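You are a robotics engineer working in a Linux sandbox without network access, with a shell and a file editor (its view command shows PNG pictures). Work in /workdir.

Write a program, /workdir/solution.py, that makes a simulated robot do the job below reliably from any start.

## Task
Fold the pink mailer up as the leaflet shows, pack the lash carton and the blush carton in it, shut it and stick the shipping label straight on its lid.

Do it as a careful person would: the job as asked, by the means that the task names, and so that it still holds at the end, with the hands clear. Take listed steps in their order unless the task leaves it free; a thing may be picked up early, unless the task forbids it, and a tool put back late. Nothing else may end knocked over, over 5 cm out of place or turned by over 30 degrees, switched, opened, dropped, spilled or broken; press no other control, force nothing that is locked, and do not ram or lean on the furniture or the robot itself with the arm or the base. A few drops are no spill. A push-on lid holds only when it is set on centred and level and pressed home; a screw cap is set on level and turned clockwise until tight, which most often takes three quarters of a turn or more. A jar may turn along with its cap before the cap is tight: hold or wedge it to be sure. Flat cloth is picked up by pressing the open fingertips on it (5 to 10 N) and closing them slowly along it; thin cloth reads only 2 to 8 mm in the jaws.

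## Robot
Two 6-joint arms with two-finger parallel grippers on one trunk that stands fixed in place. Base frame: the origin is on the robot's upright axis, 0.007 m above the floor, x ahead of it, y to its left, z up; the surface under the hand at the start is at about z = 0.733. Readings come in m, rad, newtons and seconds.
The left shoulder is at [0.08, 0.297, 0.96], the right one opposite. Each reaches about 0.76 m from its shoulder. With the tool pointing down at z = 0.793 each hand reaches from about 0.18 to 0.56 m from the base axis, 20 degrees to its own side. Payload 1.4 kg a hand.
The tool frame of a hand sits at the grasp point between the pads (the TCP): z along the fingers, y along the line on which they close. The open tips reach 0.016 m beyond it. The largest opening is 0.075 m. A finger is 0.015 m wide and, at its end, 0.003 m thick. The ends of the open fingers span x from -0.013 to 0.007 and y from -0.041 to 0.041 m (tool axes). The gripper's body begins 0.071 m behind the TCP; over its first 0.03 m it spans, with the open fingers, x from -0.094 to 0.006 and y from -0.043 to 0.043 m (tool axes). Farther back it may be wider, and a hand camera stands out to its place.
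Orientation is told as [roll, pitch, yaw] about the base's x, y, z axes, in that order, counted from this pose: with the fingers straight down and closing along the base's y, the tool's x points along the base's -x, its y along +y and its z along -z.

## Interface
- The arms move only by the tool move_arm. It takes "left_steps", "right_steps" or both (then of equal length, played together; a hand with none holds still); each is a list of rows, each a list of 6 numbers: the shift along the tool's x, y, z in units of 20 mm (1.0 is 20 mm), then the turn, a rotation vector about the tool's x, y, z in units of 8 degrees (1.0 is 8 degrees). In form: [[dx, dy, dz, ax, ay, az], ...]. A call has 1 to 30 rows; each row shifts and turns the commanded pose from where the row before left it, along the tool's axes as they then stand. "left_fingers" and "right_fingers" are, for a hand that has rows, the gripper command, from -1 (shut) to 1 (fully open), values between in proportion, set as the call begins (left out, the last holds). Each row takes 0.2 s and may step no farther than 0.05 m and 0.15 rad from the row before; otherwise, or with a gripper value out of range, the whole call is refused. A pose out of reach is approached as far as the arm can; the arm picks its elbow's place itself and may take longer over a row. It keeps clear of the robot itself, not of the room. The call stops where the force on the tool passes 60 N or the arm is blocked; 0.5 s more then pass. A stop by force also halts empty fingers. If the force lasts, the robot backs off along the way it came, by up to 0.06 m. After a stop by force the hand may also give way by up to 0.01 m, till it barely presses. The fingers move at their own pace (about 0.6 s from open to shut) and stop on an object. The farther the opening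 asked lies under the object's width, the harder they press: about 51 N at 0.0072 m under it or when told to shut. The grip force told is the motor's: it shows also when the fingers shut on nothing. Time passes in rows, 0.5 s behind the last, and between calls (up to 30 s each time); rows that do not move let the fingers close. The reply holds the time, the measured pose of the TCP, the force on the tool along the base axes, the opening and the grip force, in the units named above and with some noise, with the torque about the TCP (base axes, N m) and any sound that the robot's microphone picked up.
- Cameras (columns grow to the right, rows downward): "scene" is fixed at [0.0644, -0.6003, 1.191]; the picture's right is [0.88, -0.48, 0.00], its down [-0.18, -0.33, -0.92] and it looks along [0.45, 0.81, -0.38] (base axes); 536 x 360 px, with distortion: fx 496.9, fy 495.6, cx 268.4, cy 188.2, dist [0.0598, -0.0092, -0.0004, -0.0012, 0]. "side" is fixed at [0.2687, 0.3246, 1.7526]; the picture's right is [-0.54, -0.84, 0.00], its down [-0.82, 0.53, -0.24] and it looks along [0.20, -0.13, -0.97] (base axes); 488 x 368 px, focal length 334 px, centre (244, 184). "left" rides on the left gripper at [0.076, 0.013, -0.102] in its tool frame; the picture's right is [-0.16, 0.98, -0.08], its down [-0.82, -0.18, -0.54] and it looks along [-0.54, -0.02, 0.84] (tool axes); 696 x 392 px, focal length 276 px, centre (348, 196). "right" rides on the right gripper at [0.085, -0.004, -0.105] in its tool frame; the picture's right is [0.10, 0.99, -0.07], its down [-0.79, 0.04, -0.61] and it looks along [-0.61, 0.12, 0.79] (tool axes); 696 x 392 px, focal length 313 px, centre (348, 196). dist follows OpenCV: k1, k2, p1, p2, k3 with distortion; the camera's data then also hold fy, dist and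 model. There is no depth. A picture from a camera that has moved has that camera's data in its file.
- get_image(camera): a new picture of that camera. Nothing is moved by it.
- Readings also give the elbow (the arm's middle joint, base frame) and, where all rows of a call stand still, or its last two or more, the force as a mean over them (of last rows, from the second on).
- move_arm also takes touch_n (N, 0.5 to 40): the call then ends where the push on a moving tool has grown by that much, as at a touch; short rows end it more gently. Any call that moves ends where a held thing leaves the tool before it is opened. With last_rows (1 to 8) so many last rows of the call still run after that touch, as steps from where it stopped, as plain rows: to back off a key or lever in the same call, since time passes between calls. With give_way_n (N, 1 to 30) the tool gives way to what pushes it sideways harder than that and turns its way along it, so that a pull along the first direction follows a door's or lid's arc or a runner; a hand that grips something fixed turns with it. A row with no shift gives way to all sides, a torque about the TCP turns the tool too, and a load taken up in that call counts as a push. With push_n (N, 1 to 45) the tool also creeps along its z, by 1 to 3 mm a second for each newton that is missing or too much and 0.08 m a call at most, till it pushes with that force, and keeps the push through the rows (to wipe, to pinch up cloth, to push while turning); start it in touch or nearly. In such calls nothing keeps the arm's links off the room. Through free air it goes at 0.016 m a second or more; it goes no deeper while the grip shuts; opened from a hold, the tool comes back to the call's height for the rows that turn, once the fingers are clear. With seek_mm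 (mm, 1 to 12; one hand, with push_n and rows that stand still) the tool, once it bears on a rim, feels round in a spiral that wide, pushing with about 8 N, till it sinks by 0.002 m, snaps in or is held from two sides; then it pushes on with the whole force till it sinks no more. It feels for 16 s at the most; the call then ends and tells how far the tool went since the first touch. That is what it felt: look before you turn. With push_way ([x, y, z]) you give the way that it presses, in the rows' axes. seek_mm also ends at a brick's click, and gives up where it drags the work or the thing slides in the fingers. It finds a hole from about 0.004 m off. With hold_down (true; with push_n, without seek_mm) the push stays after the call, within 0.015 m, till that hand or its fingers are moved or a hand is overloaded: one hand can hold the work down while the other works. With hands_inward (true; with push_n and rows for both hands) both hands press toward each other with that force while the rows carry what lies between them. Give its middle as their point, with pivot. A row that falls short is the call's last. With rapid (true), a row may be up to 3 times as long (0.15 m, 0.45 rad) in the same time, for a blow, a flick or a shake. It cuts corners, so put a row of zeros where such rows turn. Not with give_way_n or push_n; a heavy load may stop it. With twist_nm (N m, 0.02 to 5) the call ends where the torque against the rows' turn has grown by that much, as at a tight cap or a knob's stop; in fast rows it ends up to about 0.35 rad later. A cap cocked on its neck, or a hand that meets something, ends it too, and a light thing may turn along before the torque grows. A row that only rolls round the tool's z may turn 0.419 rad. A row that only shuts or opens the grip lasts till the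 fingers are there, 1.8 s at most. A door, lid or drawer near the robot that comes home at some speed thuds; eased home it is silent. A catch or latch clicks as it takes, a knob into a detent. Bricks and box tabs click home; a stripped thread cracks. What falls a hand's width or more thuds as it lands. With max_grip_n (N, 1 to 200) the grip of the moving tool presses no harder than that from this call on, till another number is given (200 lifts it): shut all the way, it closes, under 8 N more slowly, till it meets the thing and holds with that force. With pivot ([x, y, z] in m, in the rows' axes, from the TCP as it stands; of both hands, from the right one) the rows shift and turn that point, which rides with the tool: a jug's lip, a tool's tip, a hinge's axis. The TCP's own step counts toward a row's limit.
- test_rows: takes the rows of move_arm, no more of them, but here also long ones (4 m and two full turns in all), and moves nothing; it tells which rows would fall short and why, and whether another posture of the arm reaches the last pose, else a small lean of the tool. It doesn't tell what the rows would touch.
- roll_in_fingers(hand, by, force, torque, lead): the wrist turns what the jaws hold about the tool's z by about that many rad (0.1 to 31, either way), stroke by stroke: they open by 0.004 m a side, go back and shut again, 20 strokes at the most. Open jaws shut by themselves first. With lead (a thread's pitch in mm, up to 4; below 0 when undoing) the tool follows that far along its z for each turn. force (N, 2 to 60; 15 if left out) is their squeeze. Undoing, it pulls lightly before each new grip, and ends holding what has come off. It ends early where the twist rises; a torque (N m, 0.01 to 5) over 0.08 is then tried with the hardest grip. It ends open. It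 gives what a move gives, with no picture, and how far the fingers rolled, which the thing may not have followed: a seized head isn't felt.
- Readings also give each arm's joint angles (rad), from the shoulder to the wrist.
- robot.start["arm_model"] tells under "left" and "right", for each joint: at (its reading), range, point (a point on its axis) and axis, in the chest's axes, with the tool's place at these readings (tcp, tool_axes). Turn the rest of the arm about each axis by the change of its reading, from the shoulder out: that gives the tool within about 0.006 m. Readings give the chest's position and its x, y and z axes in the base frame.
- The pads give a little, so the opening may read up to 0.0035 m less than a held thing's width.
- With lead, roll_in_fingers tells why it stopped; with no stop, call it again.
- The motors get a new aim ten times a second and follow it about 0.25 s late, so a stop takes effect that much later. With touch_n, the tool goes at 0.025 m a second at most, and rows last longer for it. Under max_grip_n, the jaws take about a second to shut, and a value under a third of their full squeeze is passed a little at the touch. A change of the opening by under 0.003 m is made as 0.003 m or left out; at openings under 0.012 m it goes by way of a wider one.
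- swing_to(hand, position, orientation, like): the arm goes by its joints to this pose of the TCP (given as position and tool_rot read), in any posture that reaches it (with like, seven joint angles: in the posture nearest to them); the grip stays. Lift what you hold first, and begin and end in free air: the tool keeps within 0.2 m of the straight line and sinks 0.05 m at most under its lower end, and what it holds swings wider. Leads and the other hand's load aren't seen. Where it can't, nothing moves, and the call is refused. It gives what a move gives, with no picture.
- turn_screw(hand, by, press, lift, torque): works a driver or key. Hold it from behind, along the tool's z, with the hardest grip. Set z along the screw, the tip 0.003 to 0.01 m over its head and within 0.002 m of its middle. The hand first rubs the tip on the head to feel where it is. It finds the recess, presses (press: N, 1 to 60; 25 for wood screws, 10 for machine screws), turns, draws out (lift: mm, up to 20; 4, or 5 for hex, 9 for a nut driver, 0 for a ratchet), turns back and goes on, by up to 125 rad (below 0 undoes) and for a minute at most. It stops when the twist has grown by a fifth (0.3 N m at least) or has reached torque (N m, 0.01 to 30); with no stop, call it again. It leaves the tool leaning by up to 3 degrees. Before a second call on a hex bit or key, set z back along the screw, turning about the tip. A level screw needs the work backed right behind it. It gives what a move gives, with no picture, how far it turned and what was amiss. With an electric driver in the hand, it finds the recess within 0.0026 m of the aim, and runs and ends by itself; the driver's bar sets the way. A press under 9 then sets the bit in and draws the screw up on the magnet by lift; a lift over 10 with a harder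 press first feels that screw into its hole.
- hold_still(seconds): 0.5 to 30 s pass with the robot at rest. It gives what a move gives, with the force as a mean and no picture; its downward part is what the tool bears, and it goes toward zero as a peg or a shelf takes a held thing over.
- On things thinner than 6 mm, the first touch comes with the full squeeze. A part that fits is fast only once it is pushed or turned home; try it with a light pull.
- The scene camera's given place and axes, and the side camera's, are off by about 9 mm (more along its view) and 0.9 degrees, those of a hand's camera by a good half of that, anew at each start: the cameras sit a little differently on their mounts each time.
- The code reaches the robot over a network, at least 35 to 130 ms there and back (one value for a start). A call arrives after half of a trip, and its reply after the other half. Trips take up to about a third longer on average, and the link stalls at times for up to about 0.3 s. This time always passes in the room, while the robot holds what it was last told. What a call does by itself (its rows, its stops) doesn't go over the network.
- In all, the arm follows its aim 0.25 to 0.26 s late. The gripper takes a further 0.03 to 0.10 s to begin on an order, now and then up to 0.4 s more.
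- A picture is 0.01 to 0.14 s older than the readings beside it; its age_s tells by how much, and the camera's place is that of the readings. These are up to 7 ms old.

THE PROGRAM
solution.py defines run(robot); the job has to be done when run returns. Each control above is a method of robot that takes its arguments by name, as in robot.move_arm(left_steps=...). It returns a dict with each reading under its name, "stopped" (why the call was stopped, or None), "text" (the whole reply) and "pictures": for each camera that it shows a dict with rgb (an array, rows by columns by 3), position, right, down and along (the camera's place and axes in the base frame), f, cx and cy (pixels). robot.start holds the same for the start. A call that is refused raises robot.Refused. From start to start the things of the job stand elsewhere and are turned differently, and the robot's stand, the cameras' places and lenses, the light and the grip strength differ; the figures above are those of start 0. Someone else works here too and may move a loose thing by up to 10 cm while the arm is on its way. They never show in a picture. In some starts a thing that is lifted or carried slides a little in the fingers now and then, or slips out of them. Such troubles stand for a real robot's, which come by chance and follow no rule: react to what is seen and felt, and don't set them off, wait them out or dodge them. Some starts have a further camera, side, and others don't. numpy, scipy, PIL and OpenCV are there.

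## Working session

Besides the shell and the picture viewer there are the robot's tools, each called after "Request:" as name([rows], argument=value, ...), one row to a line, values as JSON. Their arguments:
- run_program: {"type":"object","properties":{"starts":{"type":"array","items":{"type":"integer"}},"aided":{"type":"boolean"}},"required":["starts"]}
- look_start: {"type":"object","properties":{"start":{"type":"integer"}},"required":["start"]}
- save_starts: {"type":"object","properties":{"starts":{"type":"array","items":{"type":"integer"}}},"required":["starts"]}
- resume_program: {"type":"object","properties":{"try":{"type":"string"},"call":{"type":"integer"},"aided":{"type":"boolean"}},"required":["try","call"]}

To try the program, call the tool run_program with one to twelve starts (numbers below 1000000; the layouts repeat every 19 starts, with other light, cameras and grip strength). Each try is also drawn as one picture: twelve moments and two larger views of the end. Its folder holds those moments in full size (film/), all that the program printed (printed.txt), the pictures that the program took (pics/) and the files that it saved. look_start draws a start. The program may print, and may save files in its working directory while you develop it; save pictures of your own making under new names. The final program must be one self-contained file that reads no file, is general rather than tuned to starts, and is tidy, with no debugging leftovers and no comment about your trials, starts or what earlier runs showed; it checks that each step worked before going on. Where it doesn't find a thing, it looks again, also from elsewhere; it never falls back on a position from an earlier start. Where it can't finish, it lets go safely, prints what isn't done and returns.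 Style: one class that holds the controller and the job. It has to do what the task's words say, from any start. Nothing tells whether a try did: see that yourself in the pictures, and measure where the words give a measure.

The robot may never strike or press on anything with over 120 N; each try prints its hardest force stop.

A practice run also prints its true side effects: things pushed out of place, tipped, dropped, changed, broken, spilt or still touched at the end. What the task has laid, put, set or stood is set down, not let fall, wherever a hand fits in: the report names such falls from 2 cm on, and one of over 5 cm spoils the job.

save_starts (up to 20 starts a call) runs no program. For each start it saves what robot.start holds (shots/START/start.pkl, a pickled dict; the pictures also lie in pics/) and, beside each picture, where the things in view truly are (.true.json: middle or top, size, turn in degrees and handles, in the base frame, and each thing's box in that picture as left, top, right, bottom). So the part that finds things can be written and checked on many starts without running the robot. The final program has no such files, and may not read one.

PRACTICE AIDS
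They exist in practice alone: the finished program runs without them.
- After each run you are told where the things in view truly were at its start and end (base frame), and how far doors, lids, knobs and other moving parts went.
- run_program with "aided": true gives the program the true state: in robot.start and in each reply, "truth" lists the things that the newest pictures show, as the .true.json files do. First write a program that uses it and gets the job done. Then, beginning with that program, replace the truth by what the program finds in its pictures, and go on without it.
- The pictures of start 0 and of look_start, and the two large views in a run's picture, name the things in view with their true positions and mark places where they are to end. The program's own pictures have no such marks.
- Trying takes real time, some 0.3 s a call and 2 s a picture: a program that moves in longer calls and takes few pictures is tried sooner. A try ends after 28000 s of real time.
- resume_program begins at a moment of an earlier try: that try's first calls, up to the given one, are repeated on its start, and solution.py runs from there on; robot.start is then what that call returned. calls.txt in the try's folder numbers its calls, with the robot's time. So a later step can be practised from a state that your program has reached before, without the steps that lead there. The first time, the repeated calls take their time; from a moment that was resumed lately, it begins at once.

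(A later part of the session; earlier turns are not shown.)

```bash
cd /workdir; mkdir -p src; cat > src/a_head.py <<'E'
"""Folds a roll-end mailer with two arms, packs two cartons in it, shuts it and labels it.

Lengths are in mm, forces in N and angles in rad unless a name or comment says degrees.
A pose is a 4x4 matrix. The mailer's frame lies on the table under the middle of its floor,
with x toward a side wall, y toward the lid and z up.
"""
import cv2
import numpy as np
from scipy import ndimage
from scipy.optimize import least_squares
from scipy.spatial.transform import Rotation

DEG = np.pi / 180
SIDE = {"left": 1, "right": -1}
OTHER = {"left": "right", "right": "left"}

# The arm: each joint's axis, the link behind it, its range and its stiffness in N mm / rad.
AXES = (2, 1, 1, 1, 0, 2)
LINKS = np.array([[20, 0, 0], [0, 0, 264], [245, 0, 60], [0, 0, -74], [0, 0, 0], [-44, 0, -166.3]])
LOW = np.array([-2.58, -1.536, -1.536, -3.107, -1.536, -2.059])
HIGH = np.array([2.58, 2.059, 1.483, -0.035, 1.536, 2.059])
STIFFNESS = np.array([75, 70, 70, 34, 14, 10]) * 1e3
DOWN = np.diag([-1.0, 1.0, -1.0])
TIP = np.array([-5.0, 0.0, 16.0])

# The mailer's die cut.
CARD = 2.7
HALF_OUTLINE = np.array([
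    (12, -119.5), (95, -119.5), (95, -117.5), (123, -115.5), (147, -101.5), (147, -62.5), (144, -58),
    (161.3, -58), (161.3, -53.6), (168, -53.6), (229, -51.3), (229, -40), (231.5, -38), (231.5, -20),
    (229, -18), (229, 18), (231.5, 20), (231.5, 38), (229, 40), (229, 51.3), (168, 53.6), (161.3, 53.6),
    (161.3, 58), (144, 58), (147, 62.5), (147, 101.5), (123, 115.5), (95, 117.5), (91, 119.4), (87.2, 122),
    (98, 124.5), (110, 131.5), (121, 142.5), (131, 155), (140.3, 170), (140.3, 205), (87.2, 222.5),
    (87.2, 229.2), (82, 229.2), (82, 266), (80.5, 273.7), (76.1, 280.1), (69.7, 284.5), (62, 286)])
OUTLINE = np.r_[HALF_OUTLINE, HALF_OUTLINE[::-1] * [-1, 1], [(-9, -113), (-4, -109), (4, -109), (9, -113)]]


def turn(axis, angle):
    """Rotation matrix about the x, y or z axis (0, 1, 2)."""
    c, s = np.cos(angle), np.sin(angle)
    i, j = (axis + 1) % 3, (axis + 2) % 3
    rot = np.eye(3)
    rot[i, i], rot[i, j], rot[j, i], rot[j, j] = c, -s, s, c
    return rot


def from_rotvec(vec):
    return cv2.Rodrigues(np.array(vec, float))[0]


def to_rotvec(rot):
    return Rotation.from_matrix(rot).as_rotvec()


def pose(place=(0, 0, 0), rot=None):
    out = np.eye(4)
    out[:3, 3] = place
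    if rot is not None:
        out[:3, :3] = rot
    return out


def nudge(six):
    """The small pose given by a shift and a rotation vector."""
    return pose(six[:3], from_rotvec(six[3:]))


def level_pose(x, y, z, yaw):
    return pose((x, y, z), turn(2, yaw))


def yaw_of(frame):
    return np.arctan2(frame[1, 0], frame[0, 0])


def invert(frame):
    return pose(-frame[:3, :3].T @ frame[:3, 3], frame[:3, :3].T)


def carry(frame, points):
    return np.asarray(points, float) @ frame[:3, :3].T + frame[:3, 3]


def between(a, b, share):
    spin = to_rotvec(a[:3, :3].T @ b[:3, :3])
    return pose(a[:3, 3] + share * (b[:3, 3] - a[:3, 3]), a[:3, :3] @ from_rotvec(share * spin))


def unit(vec):
    vec = np.asarray(vec, float)
    return vec / (np.linalg.norm(vec, axis=-1, keepdims=True) + 1e-12)


def wrap(angle, period=2 * np.pi):
    return (angle + period / 2) % period - period / 2


def arm_frames(hand, joints):
    """The frames at the six joints, each turned by its joint, and then the tool's."""
    place, rot, frames = np.array([60.0, 300 * SIDE[hand], 960]), np.eye(3), []
    for axis, angle, link in zip(AXES, joints, LINKS):
        rot = rot @ turn(axis, angle)
        frames.append(pose(place, rot))
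        place = place + rot @ link
    return frames + [pose(place, rot @ DOWN)]


def arm_joints(hand, tool):
    """The joint angles for a tool pose, and how far they are from their limits (below 0: out of reach)."""
    rot = tool[:3, :3] @ DOWN
    wrist = tool[:3, 3] - rot @ LINKS[5] - [60, 300 * SIDE[hand], 960]
    yaw = np.arctan2(wrist[1], wrist[0])
    rest = turn(2, -yaw) @ rot
    pitch = np.arctan2(rest[0, 2], rest[2, 2])
    out, up = np.hypot(wrist[0], wrist[1]) - 20 + 74 * np.sin(pitch), wrist[2] + 74 * np.cos(pitch)
    span, upper, fore = np.hypot(out, up), 264, np.hypot(245, 60)
    shoulder = np.arctan2(out, up) - np.arccos(np.clip((upper**2 + span**2 - fore**2) / (2 * upper * span), -1, 1))
    elbow = np.arccos(np.clip((span**2 - upper**2 - fore**2) / (2 * upper * fore), -1, 1)) - np.arctan2(245, 60)
    joints = np.array([yaw, shoulder, elbow, pitch - shoulder - elbow,
                       -np.arcsin(np.clip(rest[1, 2], -1, 1)), np.arctan2(rest[1, 0], rest[1, 1])])
    return joints, min((joints - LOW).min(), (HIGH - joints).min(), (upper + fore - span) / 100)


def joint_torques(frames, point, force):
    """The torque about each joint of a force that acts at a point of the hand."""
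    places = np.array([f[:3, 3] for f in frames[:6]])
    axes = np.array([f[:3, axis] for f, axis in zip(frames, AXES)])
    return np.cross(axes, point - places) @ force


def true_tool(hand, joints, errors):
    """The tool's pose, given the joints' zero errors (6), the give of elbow and wrist (3) and a shift (3)."""
    frames = arm_frames(hand, joints)
    sag = joint_torques(frames, carry(frames[6], (-44, 0, -105)), np.array([0, 0, -0.011]))
    tool = arm_frames(hand, joints + errors[:6] + np.r_[0, 0, errors[6:9] * (sag[2:5] - [2.5, 0, 0]), 0])[6]
    tool[:3, 3] += errors[9:12]
    return tool


def camera_pose(picture):
    u, _, v = np.linalg.svd(np.array([picture["right"], picture["down"], picture["along"]]).T)
    return pose(1000 * np.asarray(picture["position"]), u @ v)


def project(view, points, eye=None):
    """Pixels (column, row) and depths of points in a view."""
    local = carry(invert(view["eye"] if eye is None else eye), points)
    depth = np.maximum(local[..., 2], 1)
    u, v = local[..., 0] / depth, local[..., 1] / depth
    if view.get("dist") is not None:
        k1, k2, p1, p2, k3 = view["dist"]
        r = np.minimum(u * u + v * v, 1)
        gain = 1 + r * (k1 + r * (k2 + r * k3))
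        u, v = u * gain + 2 * p1 * u * v + p2 * (r + 2 * u * u), v * gain + p1 * (r + 2 * v * v) + 2 * p2 * u * v
    pixels = np.stack([view["f"] * u + view["cx"] - 0.5, view.get("fy", view["f"]) * v + view["cy"] - 0.5], -1)
    return pixels, local[..., 2]


def in_view(view, pixels, depth, border=3):
    rows, cols = view["rgb"].shape[:2]
    return (depth > 15) & (pixels >= border).all(-1) & (pixels < [cols - 1 - border, rows - 1 - border]).all(-1)


def sample(image, pixels):
    """Interpolated values of an image at a 2-d array of pixels."""
    pixels = np.clip(pixels, -1e4, 1e4).astype(np.float32)
    return cv2.remap(image, pixels[..., 0], pixels[..., 1], cv2.INTER_LINEAR, borderMode=cv2.BORDER_REPLICATE)


def along_edges(corners, step, shortest=8):
    """Points spread along a closed polygon's longer edges, and the edges' directions there."""
    points, ways = [], []
    for a, b in zip(corners, np.roll(corners, -1, 0)):
        length = np.linalg.norm(b - a)
        if length >= shortest:
            count = max(1, int(length / step))
            points += [a + (b - a) * (i + 0.5) / count for i in range(count)]
            ways += [(b - a) / length] * count
    return np.array(points), np.array(ways)


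def log_pink(rgb):
    """How pink each pixel is; neither brightness nor a colour cast changes the differences."""
    return np.log(cv2.GaussianBlur(rgb.astype(np.float32), (0, 0), 0.7) + 12) @ np.float32([1, -2, 1])


def strongest_step(image, usable, pixels, normals, reach):
    """Where the image falls most steeply along each normal: offsets in pixels and heights of the steps."""
    offsets = np.arange(-reach - 3, reach + 3.01, 0.5)
    lines = pixels[:, None] + offsets[None, :, None] * normals[:, None]
    values, good = sample(image, lines), sample(usable.astype(np.float32), lines) > 0.5
    fall = 0.65 * (values[:, 4:-8] - values[:, 8:-4] + values[:, 5:-7] - values[:, 7:-5])
    index = np.arange(len(fall))
    best = (fall * (good[:, 12:] & good[:, :-12])).argmax(1).clip(1, fall.shape[1] - 2)
    before, peak, after = (fall[index, best + i] for i in (-1, 0, 1))
    fine = ((before - after) / (before + after - 2 * peak - 1e-9) / 4).clip(-0.5, 0.5)
    return offsets[6:-6][best] + fine, peak * (good[index, best] & good[index, best + 12])


E
cat > src/b_core.py <<'E'
class MailerJob:
    """The controller of both arms and the job that they do."""

    def __init__(self, robot):
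        self.robot = robot
        self.reading = robot.start
        self.aim = {hand: self.read_tool(hand) for hand in SIDE}
        self.errors = {hand: np.zeros(12) for hand in SIDE}
        self.trim = {hand: np.zeros(6) for hand in SIDE}
        self.goal = {hand: (self.aim[hand] @ pose(TIP), np.zeros(3)) for hand in SIDE}
        pictures = robot.start["pictures"]
        self.mount = {hand: invert(self.aim[hand]) @ camera_pose(pictures[hand]) for hand in SIDE}
        self.fixed_eye = {name: camera_pose(pictures[name]) for name in pictures if name not in SIDE}
        self.table = 740.0
        self.box = None
        self.heard = []

    # ---------------------------------------------------------------- readings

    def read_tool(self, hand):
        rot = Rotation.from_euler("xyz", self.reading[hand + "_tool_rot"]).as_matrix() @ DOWN
        return pose(1000 * np.asarray(self.reading[hand + "_position"]), rot)

    def read_joints(self, hand):
        return arm_joints(hand, self.read_tool(hand))[0]

    def tool(self, hand):
        return true_tool(hand, self.read_joints(hand), self.errors[hand])

    def tip(self, hand):
        """The pose of the point midway between the fingertips."""
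        return self.tool(hand) @ pose(TIP)

    def opening(self, hand):
        return 1000 * self.reading[hand + "_gripper_width"]

    def force(self, hand):
        return np.asarray(self.reading[hand + "_wrist_force"], float)

    def look(self, camera):
        view = dict(self.robot.get_image(camera=camera)["pictures"][camera], name=camera)
        if camera in SIDE:
            view.update(joints=self.read_joints(camera), eye=self.tool(camera) @ self.mount[camera])
        else:
            view.update(eye=self.fixed_eye[camera])
        return view

    # ---------------------------------------------------------------- motion

    def motor_joints(self, hand, tip):
        """The joint readings at which the fingertips truly have this pose."""
        wanted = tip @ pose(-TIP)
        target = arm_joints(hand, wanted)[0]
        joints = target
        for _ in range(2):
            joints = joints + target - arm_joints(hand, true_tool(hand, joints, self.errors[hand]))[0]
        return joints

    def command(self, hand, tip, push):
        """The tool pose to ask for, so that the soft arm has its fingertips at tip while they push with push."""
        joints = self.motor_joints(hand, tip)
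        joints = joints + self.trim[hand] + joint_torques(arm_frames(hand, joints), tip[:3, 3], push) / STIFFNESS
        if arm_joints(hand, tip @ pose(-TIP))[1] < -0.05:
            raise RuntimeError(f"the {hand} hand can't reach {tip[:3, 3].round()}")
        return arm_frames(hand, np.clip(joints, LOW + 0.04, HIGH - 0.04))[6]

    def move(self, fingers=None, speed=150, **paths):
        """Takes the hands together through lists of (fingertip pose, push), at most at speed in mm/s."""
        stops = {hand: [] for hand in paths}
        for index in range(max(map(len, paths.values()))):
            goals = {hand: path[min(index, len(path) - 1)] for hand, path in paths.items()}
            count = 1
            for hand, (tip, push) in goals.items():
                step = invert(self.goal[hand][0]) @ tip
                count = max(count, np.linalg.norm(step[:3, 3]) / (0.2 * speed),
                            np.linalg.norm(to_rotvec(step[:3, :3])) / 0.125,
                            np.linalg.norm(push - self.goal[hand][1]) / 6)
            count = int(np.ceil(count))
            for hand, (tip, push) in goals.items():
                start, load = self.goal[hand]
                stops[hand] += [self.command(hand, between(start, tip, i / count), load + (push - load) * i / count)
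                                for i in range(1, count + 1)]
                self.goal[hand] = (tip, np.asarray(push, float))
        self.send(stops, {hand + "_fingers": width / 37.5 - 1 for hand, width in (fingers or {}).items()})

    def send(self, stops, options):
        """Turns commanded tool poses into rows and plays them."""
        rows = {hand: [] for hand in stops}
        for aims in zip(*stops.values()):
            steps = [invert(self.aim[hand]) @ aim for hand, aim in zip(stops, aims)]
            count = int(max(max(np.linalg.norm(s[:3, 3]) / 48, np.linalg.norm(to_rotvec(s[:3, :3])) / 0.147)
                            for s in steps)) + 1
            for hand, aim, step in zip(stops, aims, steps):
                spin = to_rotvec(step[:3, :3]) / count
                rows[hand] += [np.r_[from_rotvec(-i * spin) @ step[:3, 3] / count / 20, spin / (8 * DEG)].tolist()
                               for i in range(count)]
                self.aim[hand] = aim
        for first in range(0, len(rows[hand]), 30):
            self.note(self.robot.move_arm(**{h + "_steps": r[first:first + 30] for h, r in rows.items()}, **options))
            if self.reading["stopped"] or "out of reach" in self.reading["text"]:
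                for hand in stops:
                    self.aim[hand], self.goal[hand] = self.read_tool(hand), (self.tip(hand), np.zeros(3))
                    self.trim[hand] = np.zeros(6)
                raise RuntimeError(f"a move fell short ({self.reading['stopped'] or 'out of reach'})")

    def note(self, reply):
        self.reading = reply
        self.heard += [line for line in reply["text"].splitlines() if "click" in line or "thud" in line]

    def settle(self, *hands, within=1.0):
        """In free air, corrects the commands for what friction and weight keep the hands from their goals."""
        for _ in range(3):
            off = [h for h in hands if np.linalg.norm(self.tip(h)[:3, 3] - self.goal[h][0][:3, 3]) > within]
            if not off:
                break
            for hand in off:
                miss = self.motor_joints(hand, self.goal[hand][0]) - self.read_joints(hand)
                self.trim[hand] = np.clip(self.trim[hand] + 0.8 * miss, -0.04, 0.04)
            self.move(**{hand: [self.goal[hand]] for hand in off})

E
cat > src/c_calib.py <<'E'
    # ---------------------------------------------------------------- finding the blank, calibrating on it

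    def top_view(self, view, image, height, scale=5):
        """An image laid out on a level plane: rows run along base x from 0, columns along y from -800."""
        x, y = np.mgrid[0:1000:scale, -800:800:scale]
        pixels, depth = project(view, np.stack([x, y, np.full(x.shape, height)], -1))
        return sample(image, pixels), in_view(view, pixels, depth)

    def spot_blank(self, view):
        """The pose at which the flat blank's shape best fits a view, and the contrast of that fit."""
        pink, seen = self.top_view(view, log_pink(view["rgb"]), self.table)
        seen &= self.top_view(view, view["rgb"].max(2), self.table)[0] > 90
        if not seen.any():
            return np.eye(4), 0.0
        pink = (np.clip(pink - np.percentile(pink[seen], 30), 0, 0.4) - 0.17) * seen
        best = (-np.inf, None, None)
        for yaw in np.arange(0, 360, 4) * DEG:
            inside = np.zeros((141, 141), np.uint8)
            corners = OUTLINE @ turn(2, yaw)[:2, :2].T / 5 + 70
            cv2.fillPoly(inside, [np.int32(corners[:, ::-1] * 16)], 1, shift=4)
            shape = 1.5 * inside - 0.5 * cv2.dilate(inside, np.ones((9, 9), np.uint8))
            score = cv2.filter2D(np.float32(pink), -1, np.float32(shape), borderType=cv2.BORDER_CONSTANT)
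            if score.max() > best[0]:
                best = (score.max(), np.unravel_index(score.argmax(), score.shape), yaw)
        score, (row, col), yaw = best
        return level_pose(5 * row, 5 * col - 800, self.table, yaw), score / inside.sum()

    def trace_blank(self, view, blank, reaches=(30, 18, 10, 6, 4, 3)):
        """Follows the flat blank's outline in a view.

        Gives the camera's pose in the blank's frame, with a matrix that weighs small changes of it, or None.
        """
        points, ways = along_edges(np.c_[OUTLINE, np.full(len(OUTLINE), CARD)], 4)
        start, shift = invert(blank) @ view["eye"], np.zeros(6)
        scale = np.array([1, 1, 1, 0.004, 0.004, 0.004])
        pink, lit = log_pink(view["rgb"]), view["rgb"].max(2) > 80
        for reach in reaches:
            eye = start @ nudge(shift * scale)
            pixels, depth = project(view, points, eye)
            normals = unit(project(view, points + ways, eye)[0] - pixels)[:, ::-1] * [-1, 1]
            offset, height = strongest_step(pink, lit, pixels, normals, reach)
            found = in_view(view, pixels, depth) & (height > 0.12)
            if found.sum() < 90:
                return None
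            targets, across = (pixels + offset[:, None] * normals)[found], normals[found]

            def misfit(x):
                moved = project(view, points[found], start @ nudge(x * scale))[0]
                return np.r_[((moved - targets) * across).sum(1) / max(0.5, reach / 6), x / 30]

            fit = least_squares(misfit, shift, loss="cauchy", max_nfev=15)
            shift = fit.x
            if reach == 6:
                bench = np.median(sample(view["rgb"], (targets + 5 * across)[None])[0], 0)
                pink = cv2.GaussianBlur(np.float32(view["rgb"] @ ([1, -2, 1] / bench)), (0, 0), 0.7)
        if (np.abs(fit.fun) < 1.5).sum() < max(90, 0.65 * found.sum()):
            return None
        spread = np.linalg.inv(fit.jac.T @ fit.jac) * 9 + np.eye(6) * 0.5
        return start @ nudge(shift * scale), np.linalg.cholesky(np.linalg.inv(spread)).T / scale

    def finger_ends(self, hand, views):
        """The open fingers' ends: their places in the tool's frame and their pixels in the hand's camera."""
        light = np.max([view["rgb"].mean(2) for view in views], 0).astype(np.float32)
        ends, pixels = [], []
        for side in (-1, 1):
            end = np.array([1, side * (self.opening(hand) / 2 + 1), 16])
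            guess, root = project(views[0], [end, end - [6, 0, 20]], self.mount[hand])[0]
            ahead = unit(guess - root)
            u, v = np.mgrid[-45:30:0.25, -35:35:0.25]
            patch = guess + u[..., None] * ahead + v[..., None] * ahead[::-1] * [-1, 1]
            values = sample(light, patch)
            labels, count = ndimage.label(values < (np.percentile(values, 1) + np.median(values)) / 2)
            if count:
                finger = labels == 1 + np.argmax(np.bincount(labels.ravel())[1:])
                far = u[finger].max()
                ends.append(end)
                pixels.append(guess + far * ahead + v[finger & (u > far - 2)].mean() * ahead[::-1] * [-1, 1])
        return np.array(ends), np.array(pixels)

    def solve_arms(self, sights, fingers):
        """Fits both arms' errors, the hand cameras' mounts and the blank's pose to the traced views."""
        prior = np.r_[np.array([0.6, 0.8, 0.8, 2, 1, 3, 0.2, 0.5, 0.5]) * DEG, 2, 2, 2, 4, 4, 4, [0.5 * DEG] * 3]
        usual = np.r_[np.zeros(6), np.array([0.1, 0.7, 0.7]) * DEG, np.zeros(9)]
        start = self.box

        def unpack(x):
            arms = {hand: usual + prior * part for hand, part in zip(SIDE, x[4:].reshape(2, -1))}
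            return start @ level_pose(*x[:3], x[3] / 200), arms

        def misfit(x):
            blank, arms = unpack(x)
            out = [x[4:]]
            for hand, values in arms.items():
                mount = self.mount[hand] @ nudge(values[12:])
                for view, (eye, weights) in sights[hand]:
                    gap = invert(blank @ eye) @ true_tool(hand, view["joints"], values[:12]) @ mount
                    out.append(weights @ np.r_[gap[:3, 3], to_rotvec(gap[:3, :3])])
                ends, pixels = fingers[hand]
                out.append((project(view, ends, mount)[0] - pixels).ravel() / 0.5)
            return np.concatenate(out)

        fit = least_squares(misfit, np.zeros(40), max_nfev=6)
        fit = least_squares(misfit, fit.x, loss="soft_l1", f_scale=2, max_nfev=8)
        self.box, arms = unpack(fit.x)
        self.table = self.box[2, 3]
        for hand, values in arms.items():
            self.errors[hand], self.mount[hand] = values[:12], self.mount[hand] @ nudge(values[12:])
            joints = arm_joints(hand, self.aim[hand])[0] - self.trim[hand]
            self.goal[hand] = (true_tool(hand, joints, self.errors[hand]) @ pose(TIP), np.zeros(3))
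        return fit

E
cat > dev/devlib.py <<'E'

# ======================= development only =======================
import pickle, time, os, sys, traceback
np.set_printoptions(precision=1,suppress=True,linewidth=220)
_f=None; _p=print
def dprint(*a,**k):
    global _f
    if not os.path.basename(os.getcwd())[:3].isdigit(): return _p(*a,**k)
    if _f is None: _f=open('out.txt','w')
    _p(*a,**k,file=_f,flush=True)
class Rec:
    def __init__(s,robot):
        s.r=robot; s.start=robot.start; s.Refused=robot.Refused; s.log=[('start',{},robot.start,None)]; s.job=None; s.n=0; s.T={}; s.upd(robot.start)
    def upd(s,r):
        s.fresh={t['name']:t for t in r.get('truth') or []}; s.T.update(s.fresh)
    def __getattr__(s,name):
        def f(**k):
            r=getattr(s.r,name)(**k); s.n+=1; s.upd(r); q=dict(r); q['n']=s.n
            if q.get('pictures'): q['pictures']={c:{**p,'rgb':cv2.imencode('.png',p['rgb'])[1]} for c,p in q['pictures'].items()}
            s.log.append((name,k,q,pickle.dumps({a:getattr(s.job,a,None) for a in('aim','goal','box','angles')}) if s.job else None))
            e=[l for l in r['text'].split('\n') if not l.startswith(('left_','right_','chest','time','taken')) and 'joints allow' not in l]
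            if e and name!='test_rows': dprint('   !',s.n,r.get('time'),e)
            return r
        return f
    def save(s): pickle.dump(s.log,open('log.pkl','wb'))
def short(n): return ''.join(w[0] for w in n.split()[2:])
def true_box(T):
    m=T['pink mailer']; y=m['yaw']*DEG
    for n in('outer wall',):
        a,b=T.get('pink mailer right '+n),T.get('pink mailer left '+n)
        if a and b: d=np.array(a['pivot'])-b['pivot']; y=np.arctan2(d[1],d[0])
    return level_pose(*(np.array(m['centre'])*1e3-[0,0,1.35]),y)
def status(j,tag='',*hands):
    R=j.robot; s=f'[{R.n} {j.reading["time"]}] {tag}'
    for h in hands: s+=f' {h[0]}{carry(invert(j.box),j.tip(h)[:3,3]).round()} F{(j.box[:3,:3].T@j.force(h)).round()} w{j.opening(h):.1f}'
    if 'pink mailer' in R.fresh and j.box is not None:
        d=invert(j.box)@true_box(R.fresh); s+=f' box{d[:3,3].round()} {yaw_of(d)/DEG:.0f}'+(f' tilt{R.fresh["pink mailer"]["tilt"]}' if R.fresh["pink mailer"]["tilt"] else '')
    s+=' '+' '.join(f"{short(n)}={t['now']:.0f}" for n,t in sorted(R.fresh.items()) if 'now' in t and abs(t['now'])>.9)
    dprint(s.replace('.  ',' ').replace('. ',' ').replace('.]',']').replace('  ',' '))
def keep(j,tag):
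    d={k:v for k,v in j.__dict__.items() if k not in('robot',)}; d['reading']={k:v for k,v in d['reading'].items() if k!='pictures'}
    pickle.dump((j.robot.n,tag,d),open(f'state_{j.robot.n}_{tag}.pkl','wb')); dprint('== state',j.robot.n,tag)
def make_job(robot):
    """fresh job, or the kept state that matches a resumed moment"""
    import glob
    R=Rec(robot)
    if robot.start.get('time',1)==0: j=MailerJob(R); R.job=j; return j,None
    st=robot.start
    for f in sorted(glob.glob('/workdir/runs/*/state_*.pkl'),reverse=True):
        n,tag,d=pickle.load(open(f,'rb')); r=d['reading']
        if abs(r['time']-st['time'])<.25 and all(np.abs(np.array(r[k])-st[k]).max()<.003 for k in('left_position','right_position')):
            j=MailerJob.__new__(MailerJob); j.__dict__.update(d); j.robot=R; j.reading=st; R.job=j; R.n=n; dprint('resumed',f); return j,tag
    raise Exception('no state '+st['text'])
def rpy(r,p,y): return Rotation.from_euler('xyz',[r,p,y],degrees=True).as_matrix()@DOWN
def run(robot):
    j,tag=make_job(robot)
    try: experiment(j,tag)
    except Exception: dprint(traceback.format_exc()[-900:])
    finally: j.robot.save()
E
cat > build.sh <<'E'
#!/bin/bash
# build.sh exp.py : dev build ; build.sh : final
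cd /workdir
if [ -n "$1" ]; then cat src/[a-y]_*.py dev/devlib.py $@ > solution.py; cat src/[a-y]_*.py dev/devlib.py > lib.py; else cat src/*.py > solution.py; fi
python3 -m py_compile solution.py
E
chmod +x build.sh; echo > dev/none.py; ./build.sh dev/none.py
cat > t4.py <<'E'
from lib import *
from tab import truth
class Fake: pass
for i in range(19):
    r=Fake(); r.start=pickle.load(open(f'shots/{i}/start.pkl','rb')); j=MailerJob(r); B=true_box(truth(i)); s=str(i)
    for c,p in r.start['pictures'].items():
        v=dict(p,eye=camera_pose(p)); t=time.time(); b,sc=j.spot_blank(v); d=invert(B)@b
        tr=j.trace_blank(v,b)
        s+=f' | {c} {d[:2,3].round()} {yaw_of(d)/DEG:.0f} {sc:.2f} {tr is not None}'
    print(s,round(time.time()-t,1))
import dev.vis0 as V
for run in ['runs/003_start0','runs/003_start15']:
    P=V.pics(run); r=Fake(); r.start=P[0][2]; j=MailerJob(r); B=true_box({t['name']:t for t in P[0][3]}); j.box=B
    S={h:[] for h in SIDE}; O={h:[] for h in SIDE}
    for c,p,rd,T in P:
        if c in SIDE:
            j.reading=rd; v=dict(p,eye=camera_pose(p),joints=j.read_joints(c)); tr=j.trace_blank(v,B)
            if tr: S[c].append((v,tr))
            if j.opening(c)>70: O[c].append(v)
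    j.reading=r.start; F={h:j.finger_ends(h,O[h]) for h in SIDE}; t=time.time()
    fit=j.solve_arms(S,F); print([len(s) for s in S.values()],time.time()-t,fit.fun[36:].std(),fit.x.round(1),(j.box-B)[:3,3]); print(fit.fun[-4:])
E
python3 t4.py
```

```text
0 | scene [19. -5.] 1 0.19 True | right [-10.   8.] -3 0.17 True | left [ 6. -0.] 1 0.15 True | side [-1. -9.] 1 0.17 True 0.3
1 | scene [ 33. -25.] -2 0.23 True | right [-10.  -9.] -2 0.20 True | left [-29.  -1.] -2 0.18 True | side [ 5. -6.] -2 0.22 True 0.3
2 | scene [ 2. 24.] 1 0.21 True | right [55. 73.] 117 0.05 False | left [-10. -10.] 1 0.15 True | side [ 0. -5.] 1 0.21 True 0.3
3 | scene [ 31. -19.] 1 0.20 True | right [-27.   1.] -3 0.13 True | left [-0. -2.] 1 0.15 True | side [13.  2.] 1 0.17 True 0.3
4 | scene [-13.  15.] -3 0.23 True | right [-3.  4.] 1 0.19 True | left [31.  2.] 1 0.21 True | side [-8. 24.] 1 0.18 True 0.3
5 | scene [-2. 15.] 1 0.23 True | right [16.  4.] 5 0.17 True | left [-23. -14.] 5 0.20 True | side [-2.  1.] 1 0.20 True 0.3
6 | scene [ 20. -10.] -1 0.24 True | right [-13.  17.] 3 0.18 True | left [24.  0.] 3 0.18 True | side [-1. -2.] -1 0.19 True 0.3
7 | scene [-27. -19.] -0 0.23 True | right [-5. -7.] 4 0.21 True | left [21.  8.] -0 0.17 True | side [-4.  0.] -0 0.20 True 0.3
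8 | scene [-16.   3.] -1 0.19 True | right [ 12. -20.] 3 0.13 True | left [19.  9.] 3 0.19 True | side [-9. -6.] -1 0.23 True 0.3
9 | scene [ 7. 16.] -2 0.21 True | right [-18.  16.] -2 0.20 True | left [-28. -44.] -6 0.07 True | side [-8.  1.] -2 0.23 True 0.3
10 | scene [-43.   1.] 0 0.22 True | right [-15.  -6.] 0 0.19 True | left [11. 29.] 4 0.17 True | side [-4.  8.] 0 0.15 True 0.3
11 | scene [22. 13.] -2 0.20 True | right [-21.  19.] -2 0.14 True | left [8. 5.] -2 0.21 True | side [-8.  7.] -2 0.14 True 0.3
12 | scene [ -4. -12.] 0 0.23 True | right [-14. -15.] 0 0.17 True | left [-22. -43.] -4 0.15 True | side [-9.  7.] 0 0.18 True 0.3
13 | scene [-21.   1.] -1 0.23 True | right [-3.  3.] -1 0.21 True | left [  2. -12.] -1 0.20 True | side [ 2. 13.] -1 0.19 True 0.3
14 | scene [-24.  -1.] 1 0.20 True | right [  2. -22.] -3 0.17 True | left [-60.  -3.] -3 0.13 True | side [ 2. -1.] 1 0.19 True 0.3
15 | scene [-9. 11.] 1 0.22 True | right [ 11. -14.] 1 0.20 True | left [ 11. -14.] -3 0.18 True | side [-4.  1.] 1 0.18 True 0.3
16 | scene [-18.  19.] -0 0.24 True | right [-1. 23.] -4 0.19 True | left [ -7. -11.] -0 0.19 True | side [-9. 15.] -0 0.24 True 0.3
17 | scene [ -7. -13.] -0 0.17 True | right [-5.  8.] -4 0.16 True | left [-3. 22.] -0 0.13 True | side [-8. 12.] -0 0.17 True 0.3
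18 | scene [-9. -2.] -1 0.24 True | right [ 26. -27.] -1 0.18 True | left [140. 300.] 19 0.02 False | side [-5.  8.] -1 0.21 True 0.3
[17, 16] 2.6611199378967285 1.6348656687745753 [ 1.7 -5.2  3.2  1.2  0.7 -0.6  1.2  0.4 -0.2  0.1 -0.2 -0.8 -0.9  0.3 -0.8  0.2  0.1  0.8  0.6 -0.8  0.5 -0.3  0.1  0.6 -0.1  0.5 -0.6  0.9  0.6 -1.2 -1.3 -0.3  0.8 -0.2 -0.5  1.1 -0.8  0.6  0.5
  0.1] [-5.424   0.8001  3.2159]
[  2.4769   6.0983 -11.5743   2.6832]
[15, 16] 2.482591390609741 1.4628502695405807 [-3.   6.7  2.7  1.6  1.7 -0.4  0.5 -0.2  0.6  1.3 -0.2 -0.9 -1.   0.6 -0.2  0.   1.1  0.4 -0.2 -0.2 -0.6 -0.5  0.5 -0.4  0.4 -1.1 -0.4 -0.4  0.3 -0.3 -0.5 -0.6  0.2 -0.  -0.2  1.7  1.1 -0.5 -0.
 -0. ] [6.5982 3.1946 2.7335]
[ 2.9607  4.127  -6.5003  0.7155]
```

```bash
cd /workdir; cat > t5.py <<'E'
from lib import *
import dev.vis0 as V
from mont import mont
np.set_printoptions(precision=1)
ims=[]
for run in ['runs/003_start0','runs/003_start15']:
    P=V.pics(run); r=type('F',(),{})(); r.start=P[0][2]; j=MailerJob(r); B=true_box({t['name']:t for t in P[0][3]}); j.box=B
    O={h:[] for h in SIDE}; C={h:[] for h in SIDE}
    for c,p,rd,T in P:
        if c in SIDE:
            j.reading=rd; v=dict(p,eye=camera_pose(p),joints=j.read_joints(c))
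            (O if j.opening(c)>70 else C)[c].append(v)
    j.reading=r.start
    for h in SIDE:
        e,px=j.finger_ends(h,O[h]); g=project(O[h][0],e,j.mount[h])[0]; print(px.ravel(),g.ravel(),np.linalg.norm(px[0]-px[1]),np.linalg.norm(g[0]-g[1]))
        for k in range(2):
            im=np.max([v['rgb'] for v in O[h]],0)[...,::-1]; x,y=g[k].astype(int)-30; im=cv2.resize(im[y:y+60,x:x+60],None,fx=6,fy=6,interpolation=cv2.INTER_CUBIC)
            for q,c in((px[k],(0,0,255)),(g[k],(255,0,0))): cv2.circle(im,tuple(((q-[x,y]+.5)*6).astype(int)),3,c,-1)
            ims.append(im)
mont('v/a.png',8,200,ims)
E
python3 t5.py
```

```text
[249.2 200.8 406.  172. ] [257.5 209.8 406.2 182.8] 159.36106257423748 151.1236385249699
[235.9 164.  404.8 174. ] [232.2 174.4 397.6 182.5] 169.1197015409123 165.57501808587932
[289.  158.1 465.2 149.4] [300.5 162.6 472.  153.8] 176.4277275195503 171.72472796711057
[266.8 129.8 431.3 159.4] [268.8 148.8 423.5 175.2] 167.20688640637545 156.99198023258157
```

View /workdir/v/a.png

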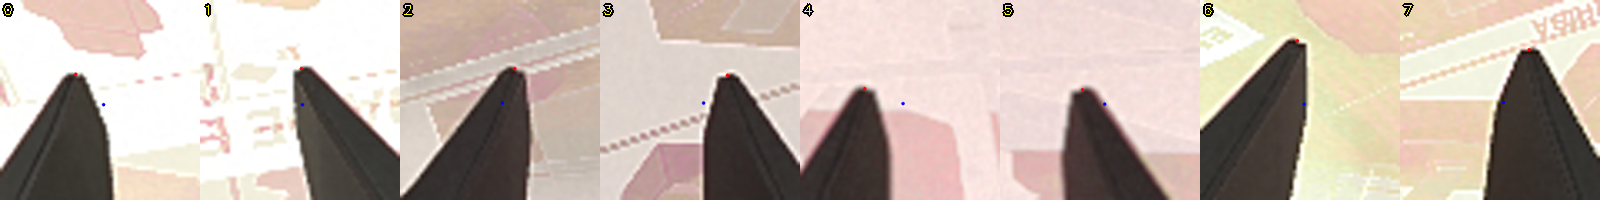

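```bash
cd /workdir; sed -i 's/TIP = np.array(\[-5.0, 0.0, 16.0\])/TIP = np.array([0.0, 0.0, 16.0])/' src/a_head.py; sed -i 's/end = np.array(\[1, side \* (self.opening(hand) \/ 2 + 1), 16\])/end = np.array([6.3, side * (self.opening(hand) \/ 2 + 1.4), 15.5])/' src/c_calib.py; ./build.sh dev/none.py; sed -i 's/for i in range(19):/for i in range(0):/' t4.py; echo "    print(fit.fun[36:36+6*len(S['left'])].reshape(-1,6).std(0), np.linalg.norm(fit.fun[36:36+6*len(S['left'])].reshape(-1,6),axis=1).round(1))" >> t4.py; python3 t4.py
```

```text
[17, 16] 2.4287185668945312 0.8685462690684925 [ 1.6 -5.2  0.4  1.4  0.5 -0.3  0.7  0.4 -0.2  0.2 -0.3 -0.  -0.   0.2 -0.6 -0.1  0.2 -0.   0.8 -0.7  0.2  0.2  0.1  1.  -0.6  0.5 -0.6  0.7  0.  -0.6 -0.8 -0.2  0.6  0.1 -0.8  0.3 -0.6  0.8  1.
 -0.7] [-5.3643  0.8505  0.3681]
[-0.0408  0.4158 -1.0572  0.5427]
[0.8613 1.1047 0.7059 0.4293 0.6202 0.7286] [1.4 1.3 1.6 1.7 2.1 1.2 2.4 2.7 2.1 1.7 1.6 3.  2.  2.  0.8 2.2 1.4]
[15, 16] 2.307431697845459 0.9688295037452693 [-2.4  6.3 -0.6  1.6  1.3  0.3 -0.1 -0.2  0.6  1.4  0.2 -0.5 -0.4  0.5  0.2  0.3  1.2 -0.6 -0.1 -0.2 -0.9 -0.3  0.5  0.  -0.1 -1.1 -0.4 -0.4  0.5 -0.1 -0.7 -0.5 -0.2 -0.3 -0.2  0.8  1.1 -0.4  0.2
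 -0.3] [ 6.2668  2.5696 -0.5596]
[-1.1467 -0.3     1.5684 -0.3225]
[0.8518 1.2011 1.1244 0.6642 0.8456 0.9213] [2.2 2.4 2.2 1.8 1.3 1.  4.2 3.6 3.2 1.9 2.6 2.2 1.9 1.5 1.1]
```

```bash
cd /workdir; python3 - <<'E'
s=open('src/a_head.py').read()
s=s.replace('''def arm_frames(''','''def hand_rot(roll, pitch, yaw):
    """A hand's orientation from angles in degrees, counted from fingers down and closing along y."""
    return turn(2, yaw * DEG) @ turn(1, pitch * DEG) @ turn(0, roll * DEG) @ DOWN


def spot(frame, place, rot, push=(0, 0, 0)):
    """A point of a path, given in a frame: the fingertips' pose and the force with which they push."""
    return frame @ pose(place, rot), frame[:3, :3] @ np.asarray(push, float)


def arm_frames(''')
s=s.replace("TIP = np.array([0.0, 0.0, 16.0])\n","""TIP = np.array([0.0, 0.0, 16.0])
BASE = np.eye(4)

# Poses of the left hand for calibrating on the blank: x, y, height over the table, roll, pitch, yaw.
SURVEY = ((290, 170, 220, 0, 10, -20), (330, 200, 130, -30, 0, -10), (400, 230, 140, 0, -20, -80),
          (470, 230, 130, 15, 15, -105), (420, 220, 200, -15, 15, -65), (400, 150, 140, -20, -25, 10),
          (320, 160, 130, -10, 20, 25))
""")
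open('src/a_head.py','w').write(s)
E
cat >> src/c_calib.py <<'E'
    def hover(self, hand, x, y, height, roll=0, pitch=0, yaw=0, middle=0.0):
        """A path point over the table, given for the left hand and mirrored about y = middle for the right."""
        side = SIDE[hand]
        return spot(BASE, (x, middle + side * y, self.table + height), hand_rot(side * roll, pitch, side * yaw))

    def calibrate(self):
        """Looks at the flat blank from several poses of each hand and calibrates arms and cameras on it."""
        blank, contrast = self.spot_blank(self.look("scene"))
        middle = np.clip(blank[1, 3], -100, 130) if contrast > 0.1 else 0.0
        views, sights = {hand: [] for hand in SIDE}, {hand: [] for hand in SIDE}
        for sideways in (middle, middle - 80 * np.sign(middle + 0.1)):
            for place in SURVEY:
                self.move(fingers={hand: 75 for hand in SIDE}, speed=220,
                          **{hand: [self.hover(hand, *place, middle=sideways)] for hand in SIDE})
                for hand in SIDE:
                    view = self.look(hand)
                    views[hand].append(view)
                    blank, contrast = self.spot_blank(view)
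                    traced = self.trace_blank(view, blank) if contrast > 0.07 else None
                    if traced:
                        sights[hand].append((view, traced))
            guesses = np.array([view["eye"] @ invert(eye) for hand in SIDE for view, (eye, _) in sights[hand]])
            if len(guesses):
                ends = carry_each(guesses, (0, 250, 0))
                typical = guesses[np.linalg.norm(ends[:, None] - ends, axis=2).sum(1).argmin()]
                self.box = level_pose(*typical[:3, 3], yaw_of(typical))
                for hand in SIDE:
                    sights[hand] = [(view, traced) for view, traced in sights[hand] if np.linalg.norm(
                        (self.box @ traced[0] - view["eye"])[:3, 3]) < 60]
            if min(map(len, sights.values())) >= 5:
                break
        else:
            raise RuntimeError("the flat mailer was not found")
        self.fit = self.solve_arms(sights, {hand: self.finger_ends(hand, views[hand]) for hand in SIDE})
        self.sights = [len(s) for s in sights.values()]

E
sed -i 's/ends = carry_each(guesses, (0, 250, 0))/ends = guesses[:, :3] @ [0, 250, 0, 1]/' src/c_calib.py
python3 - <<'E'
s=open('/workdir/dev/devlib.py').read()
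s=s.replace("d=invert(j.box)@true_box(R.fresh)","d=invert(j.box)@getattr(j,'gauge',BASE)@true_box(R.fresh)")
open('/workdir/dev/devlib.py','w').write(s)
E
cat > dev/e5.py <<'E'
def experiment(j,tag):
    if tag is None:
        j.calibrate(); j.gauge=j.box@invert(true_box(j.robot.T)); dprint(j.sights,j.fit.fun[36:].std(),j.fit.x[4:],(j.box-true_box(j.robot.T))[:3,3])
        j.move(fingers={h:0 for h in SIDE},**{h:[j.hover(h,330,200,150)] for h in SIDE}); keep(j,'cal')
    B=j.box; P=lambda p,R,F=(0,0,0):spot(B,p,R,F)
    RL=hand_rot(-30,0,90)
    j.move(left=[P((-70,0,60),RL),P((-70,0,10),RL)]); j.settle('left'); status(j,'',"left")
    j.move(left=[P((-70,0,3),RL),P((-70,0,3),RL,(0,0,-15))]); status(j,'',"left")
    RR=hand_rot(12,-17,180)
    j.move(right=[P((55,-135,100),RR),P((55,-135,10),RR)]); j.settle('right'); status(j,'',"right")
    def arc(a,r=63,f=0,dz=0): a=a*DEG; return P((55,-56.5-r*np.cos(a),r*np.sin(a)+dz),RR,(0,f*np.cos(a),-f*np.sin(a)))
    def go(*ps,tag=''): j.move(right=list(ps),speed=60); status(j,tag,'right')
    now=lambda n:j.robot.T['pink mailer '+n]['now']
    a0=0
    for a1 in [20,40,60]:
        if a0>12: break
        go(arc(a0,75,0,10),arc(a0,75,0,-1)); go(arc(a0,66,0,0),arc(a0,65,4,0),tag='in')
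        for a in np.linspace(a0,a1,4)[1:]: go(arc(a-3,65,4),arc(a,65,4),tag=round(a))
        go(arc(a1,80),tag='free'); a0=now('front wall')
    j.look('scene');j.look('right')
    for a1 in [60,90,110,130,150]:
        if a0<5: break
        go(arc(a0,85),arc(max(2,a0-25),85),arc(max(2,a0-25),45))
        go(*[arc(a,50) for a in np.linspace(a0-10,a1,8)],tag=a1)
        go(arc(a1-10,70),arc(60,85),tag='free'); a0=now('front wall')
    j.note(j.robot.hold_still(seconds=5)); status(j)
    dprint(j.robot.test_rows(right_steps=[[-1,0,0,0,0,0]]*12)['text'])
E
./build.sh dev/e5.py; cat > last.sh <<'E'
#!/bin/bash
cd /workdir; n=$(ls runs | tail -1 | cut -d_ -f1); for d in runs/${n}_*; do echo "## $d"; cat $d/out.txt; done; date
E
chmod +x last.sh
```

```text
(no output)
```

Request:
run_program(starts=[9], aided=true)

```text
start 9: the program ran to its end; ended at 13 s after 13 calls; force stops 0; side effects: none; picture: runs/007_start9/film.png
truly, at the start (base frame, m): pink mailer middle [0.439, 0.037, 0.74], turned -90.0 degrees; lash carton middle [0.579, 0.375, 0.748], turned 176.0 degrees; pink mailer inside top [0.443, 0.037, 0.742], turned -90.0 degrees; blush carton middle [0.628, 0.262, 0.748], turned -131.0 degrees; shipping label middle [0.562, -0.211, 0.814], turned -124.0 degrees; pink mailer right front ear middle [0.353, -0.083, 0.74], turned to -0.0 degrees (shut 90.0, open 0.0); pink mailer right outer wall middle [0.44, -0.093, 0.74], turned to -0.0 degrees (shut 90.0, open 0.0); pink mailer right wall top middle [0.44, -0.128, 0.74], turned to 0.0 degrees (shut 90.0, open 0.0); pink mailer right inner wall middle [0.44, -0.162, 0.74], turned to 0.0 degrees (shut 90.0, open 0.0); pink mailer front wall middle [0.352, 0.037, 0.74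], turned to 0.0 degrees (shut 90.0, open 0.0); pink mailer right back ear middle [0.526, -0.083, 0.74], turned to 0.0 degrees (shut 90.0, open 0.0); pink mailer back wall middle [0.528, 0.037, 0.74], turned to -0.0 degrees (shut 90.0, open 0.0); pink mailer left front ear middle [0.353, 0.157, 0.74], turned to -0.0 degrees (shut 90.0, open 0.0); label feeder middle [0.596, -0.234, 0.776], turned -124.0 degrees; pink mailer left outer wall middle [0.439, 0.167, 0.74], turned to -0.0 degrees (shut 90.0, open 0.0); pink mailer right lid wing middle [0.614, -0.073, 0.74], turned to 0.0 degrees (shut 90.0, open 0.0)
truly, at the end (base frame, m): pink mailer middle [0.439, 0.037, 0.74], turned -90.0 degrees; lash carton middle [0.579, 0.375, 0.748], turned 176.0 degrees; pink mailer inside top [0.443, 0.037, 0.742], turned -90.0 degrees; blush carton middle [0.628, 0.262, 0.748], turned -131.0 degrees; shipping label middle [0.562, -0.211, 0.814], turned -124.0 degrees; pink mailer left inner wall middle [0.439, 0.236, 0.74], turned to 0.0 degrees (shut 90.0, open 0.0); pink mailer right inner wall middle [0.44, -0.162, 0.74], turned to 0.0 degrees (shut 90.0, open 0.0); pink mailer left wall top middle [0.439, 0.202, 0.74], turned to 0.0 degrees (shut 90.0, open 0.0); pink mailer right wall top middle [0.44, -0.128, 0.74], turned to 0.0 degrees (shut 90.0, open 0.0); label feeder middle [0.596, -0.234, 0.776], turned -124.0 degrees; pink mailer left outer wall middle [0.439, 0.167, 0.74], turned to -0.0 degrees (shut 90.0, open 0.0); pink mailer right outer wall middle [0.44, -0.093, 0.74], turned to -0.0 degrees (shut 90.0, open 0.0); pink mailer left back ear middle [0.526, 0.157, 0.74], turned to 0.0 degrees (shut 90.0, open 0.0); pink mailer right back ear middle [0.526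, -0.083, 0.74], turned to 0.0 degrees (shut 90.0, open 0.0); pink mailer left front ear middle [0.353, 0.157, 0.74], turned to -0.0 degrees (shut 90.0, open 0.0); pink mailer right front ear middle [0.353, -0.083, 0.74], turned to -0.0 degrees (shut 90.0, open 0.0)
truly, parts that move: pink mailer right front ear turns from 90 (shut) to 0 (open) degrees: -0 at the start, -0 to -0 on the way, -0 at the end; pink mailer right outer wall turns from 90 (shut) to 0 (open) degrees: -0 at the start, -0 to -0 on the way, -0 at the end; pink mailer right wall top turns from 90 (shut) to 0 (open) degrees: 0 at the start, 0 to 0 on the way, 0 at the end; pink mailer right inner wall turns from 90 (shut) to 0 (open) degrees: 0 at the start, 0 to 0 on the way, 0 at the end; pink mailer front wall turns from 90 (shut) to 0 (open) degrees: 0 at the start, 0 to 0 on the way, 0 at the end; pink mailer right back ear turns from 90 (shut) to 0 (open) degrees: 0 at the start, 0 to 0 on the way, 0 at the end; pink mailer back wall turns from 90 (shut) to 0 (open) degrees: -0 at the start, -0 to -0 on the way, -0 at the end; pink mailer left front ear turns from 90 (shut) to 0 (open) degrees: -0 at the start, -0 to -0 on the way, -0 at the end
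```

```bash
/workdir/last.sh
```

```text
## runs/007_start9
x@invert(true_box(j.robot.T)); dprint(j.sights,j.fit.fun[36:].std(),j.fit.x[4:],(j.box-true_box(j.robot.T))[:3,3])
    ~~~~~~~~~~~^^
  File "solution.py", line 459, in calibrate
    self.move(fingers={hand: 75 for hand in SIDE}, speed=220,
    ~~~~~~~~~^^^^^^^^^^^^^^^^^^^^^^^^^^^^^^^^^^^^^^^^^^^^^^^^
              **{hand: [self.hover(hand, *place, middle=sideways)] for hand in SIDE})
              ^^^^^^^^^^^^^^^^^^^^^^^^^^^^^^^^^^^^^^^^^^^^^^^^^^^^^^^^^^^^^^^^^^^^^^^
  File "solution.py", line 296, in move
    stops[hand] += [self.command(hand, between(start, tip, i / count), load + (push - load) * i / count)
                    ~~~~~~~~~~~~^^^^^^^^^^^^^^^^^^^^^^^^^^^^^^^^^^^^^^^^^^^^^^^^^^^^^^^^^^^^^^^^^^^^^^^^
  File "solution.py", line 279, in command
    raise RuntimeError(f"the {hand} hand can't reach {tip[:3, 3].round()}")
RuntimeError: the left hand can't reach [432. 252. 922.]

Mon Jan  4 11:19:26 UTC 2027
```

```bash
cd /workdir; python3 - <<'E'
s=open('src/a_head.py').read()
s=s.replace("(470, 230, 130, 15, 15, -105), (420, 220, 200, -15, 15, -65), (400, 150, 140, -20, -25, 10),\n          (320, 160, 130, -10, 20, 25))","(470, 230, 130, 15, 15, -105), (370, 220, 170, -10, 15, -65), (400, 150, 140, -20, -25, 10),\n          (300, 160, 130, -10, 18, 25))").replace("(290, 170, 220, 0, 10, -20)","(280, 170, 200, 0, 6, -20)")
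open('src/a_head.py','w').write(s)
E
./build.sh dev/e5.py; python3 -c "
from lib import *
r=type('F',(),{})(); r.start=pickle.load(open('shots/0/start.pkl','rb')); j=MailerJob(r)
for m in (-130,-60,0,130): print([round(float(arm_joints('left',j.hover('left',*p,middle=m)[0]@pose(-TIP))[1]),2) for p in SURVEY])
"
```

```text
[0.11, 0.77, 0.69, 0.61, -0.26, 1.14, 0.57]
[0.18, 0.68, 0.67, 0.7, -0.07, 1.0, 0.55]
[0.21, 0.58, 0.62, 0.55, 0.02, 0.9, 0.51]
[0.24, 0.33, 0.42, 0.2, 0.11, 0.88, 0.39]
```

```bash
cd /workdir; sed -i 's/(370, 220, 170, -10, 15, -65)/(370, 230, 160, -5, 5, -65)/' src/a_head.py; ./build.sh dev/e5.py
```

```text
(no output)
```

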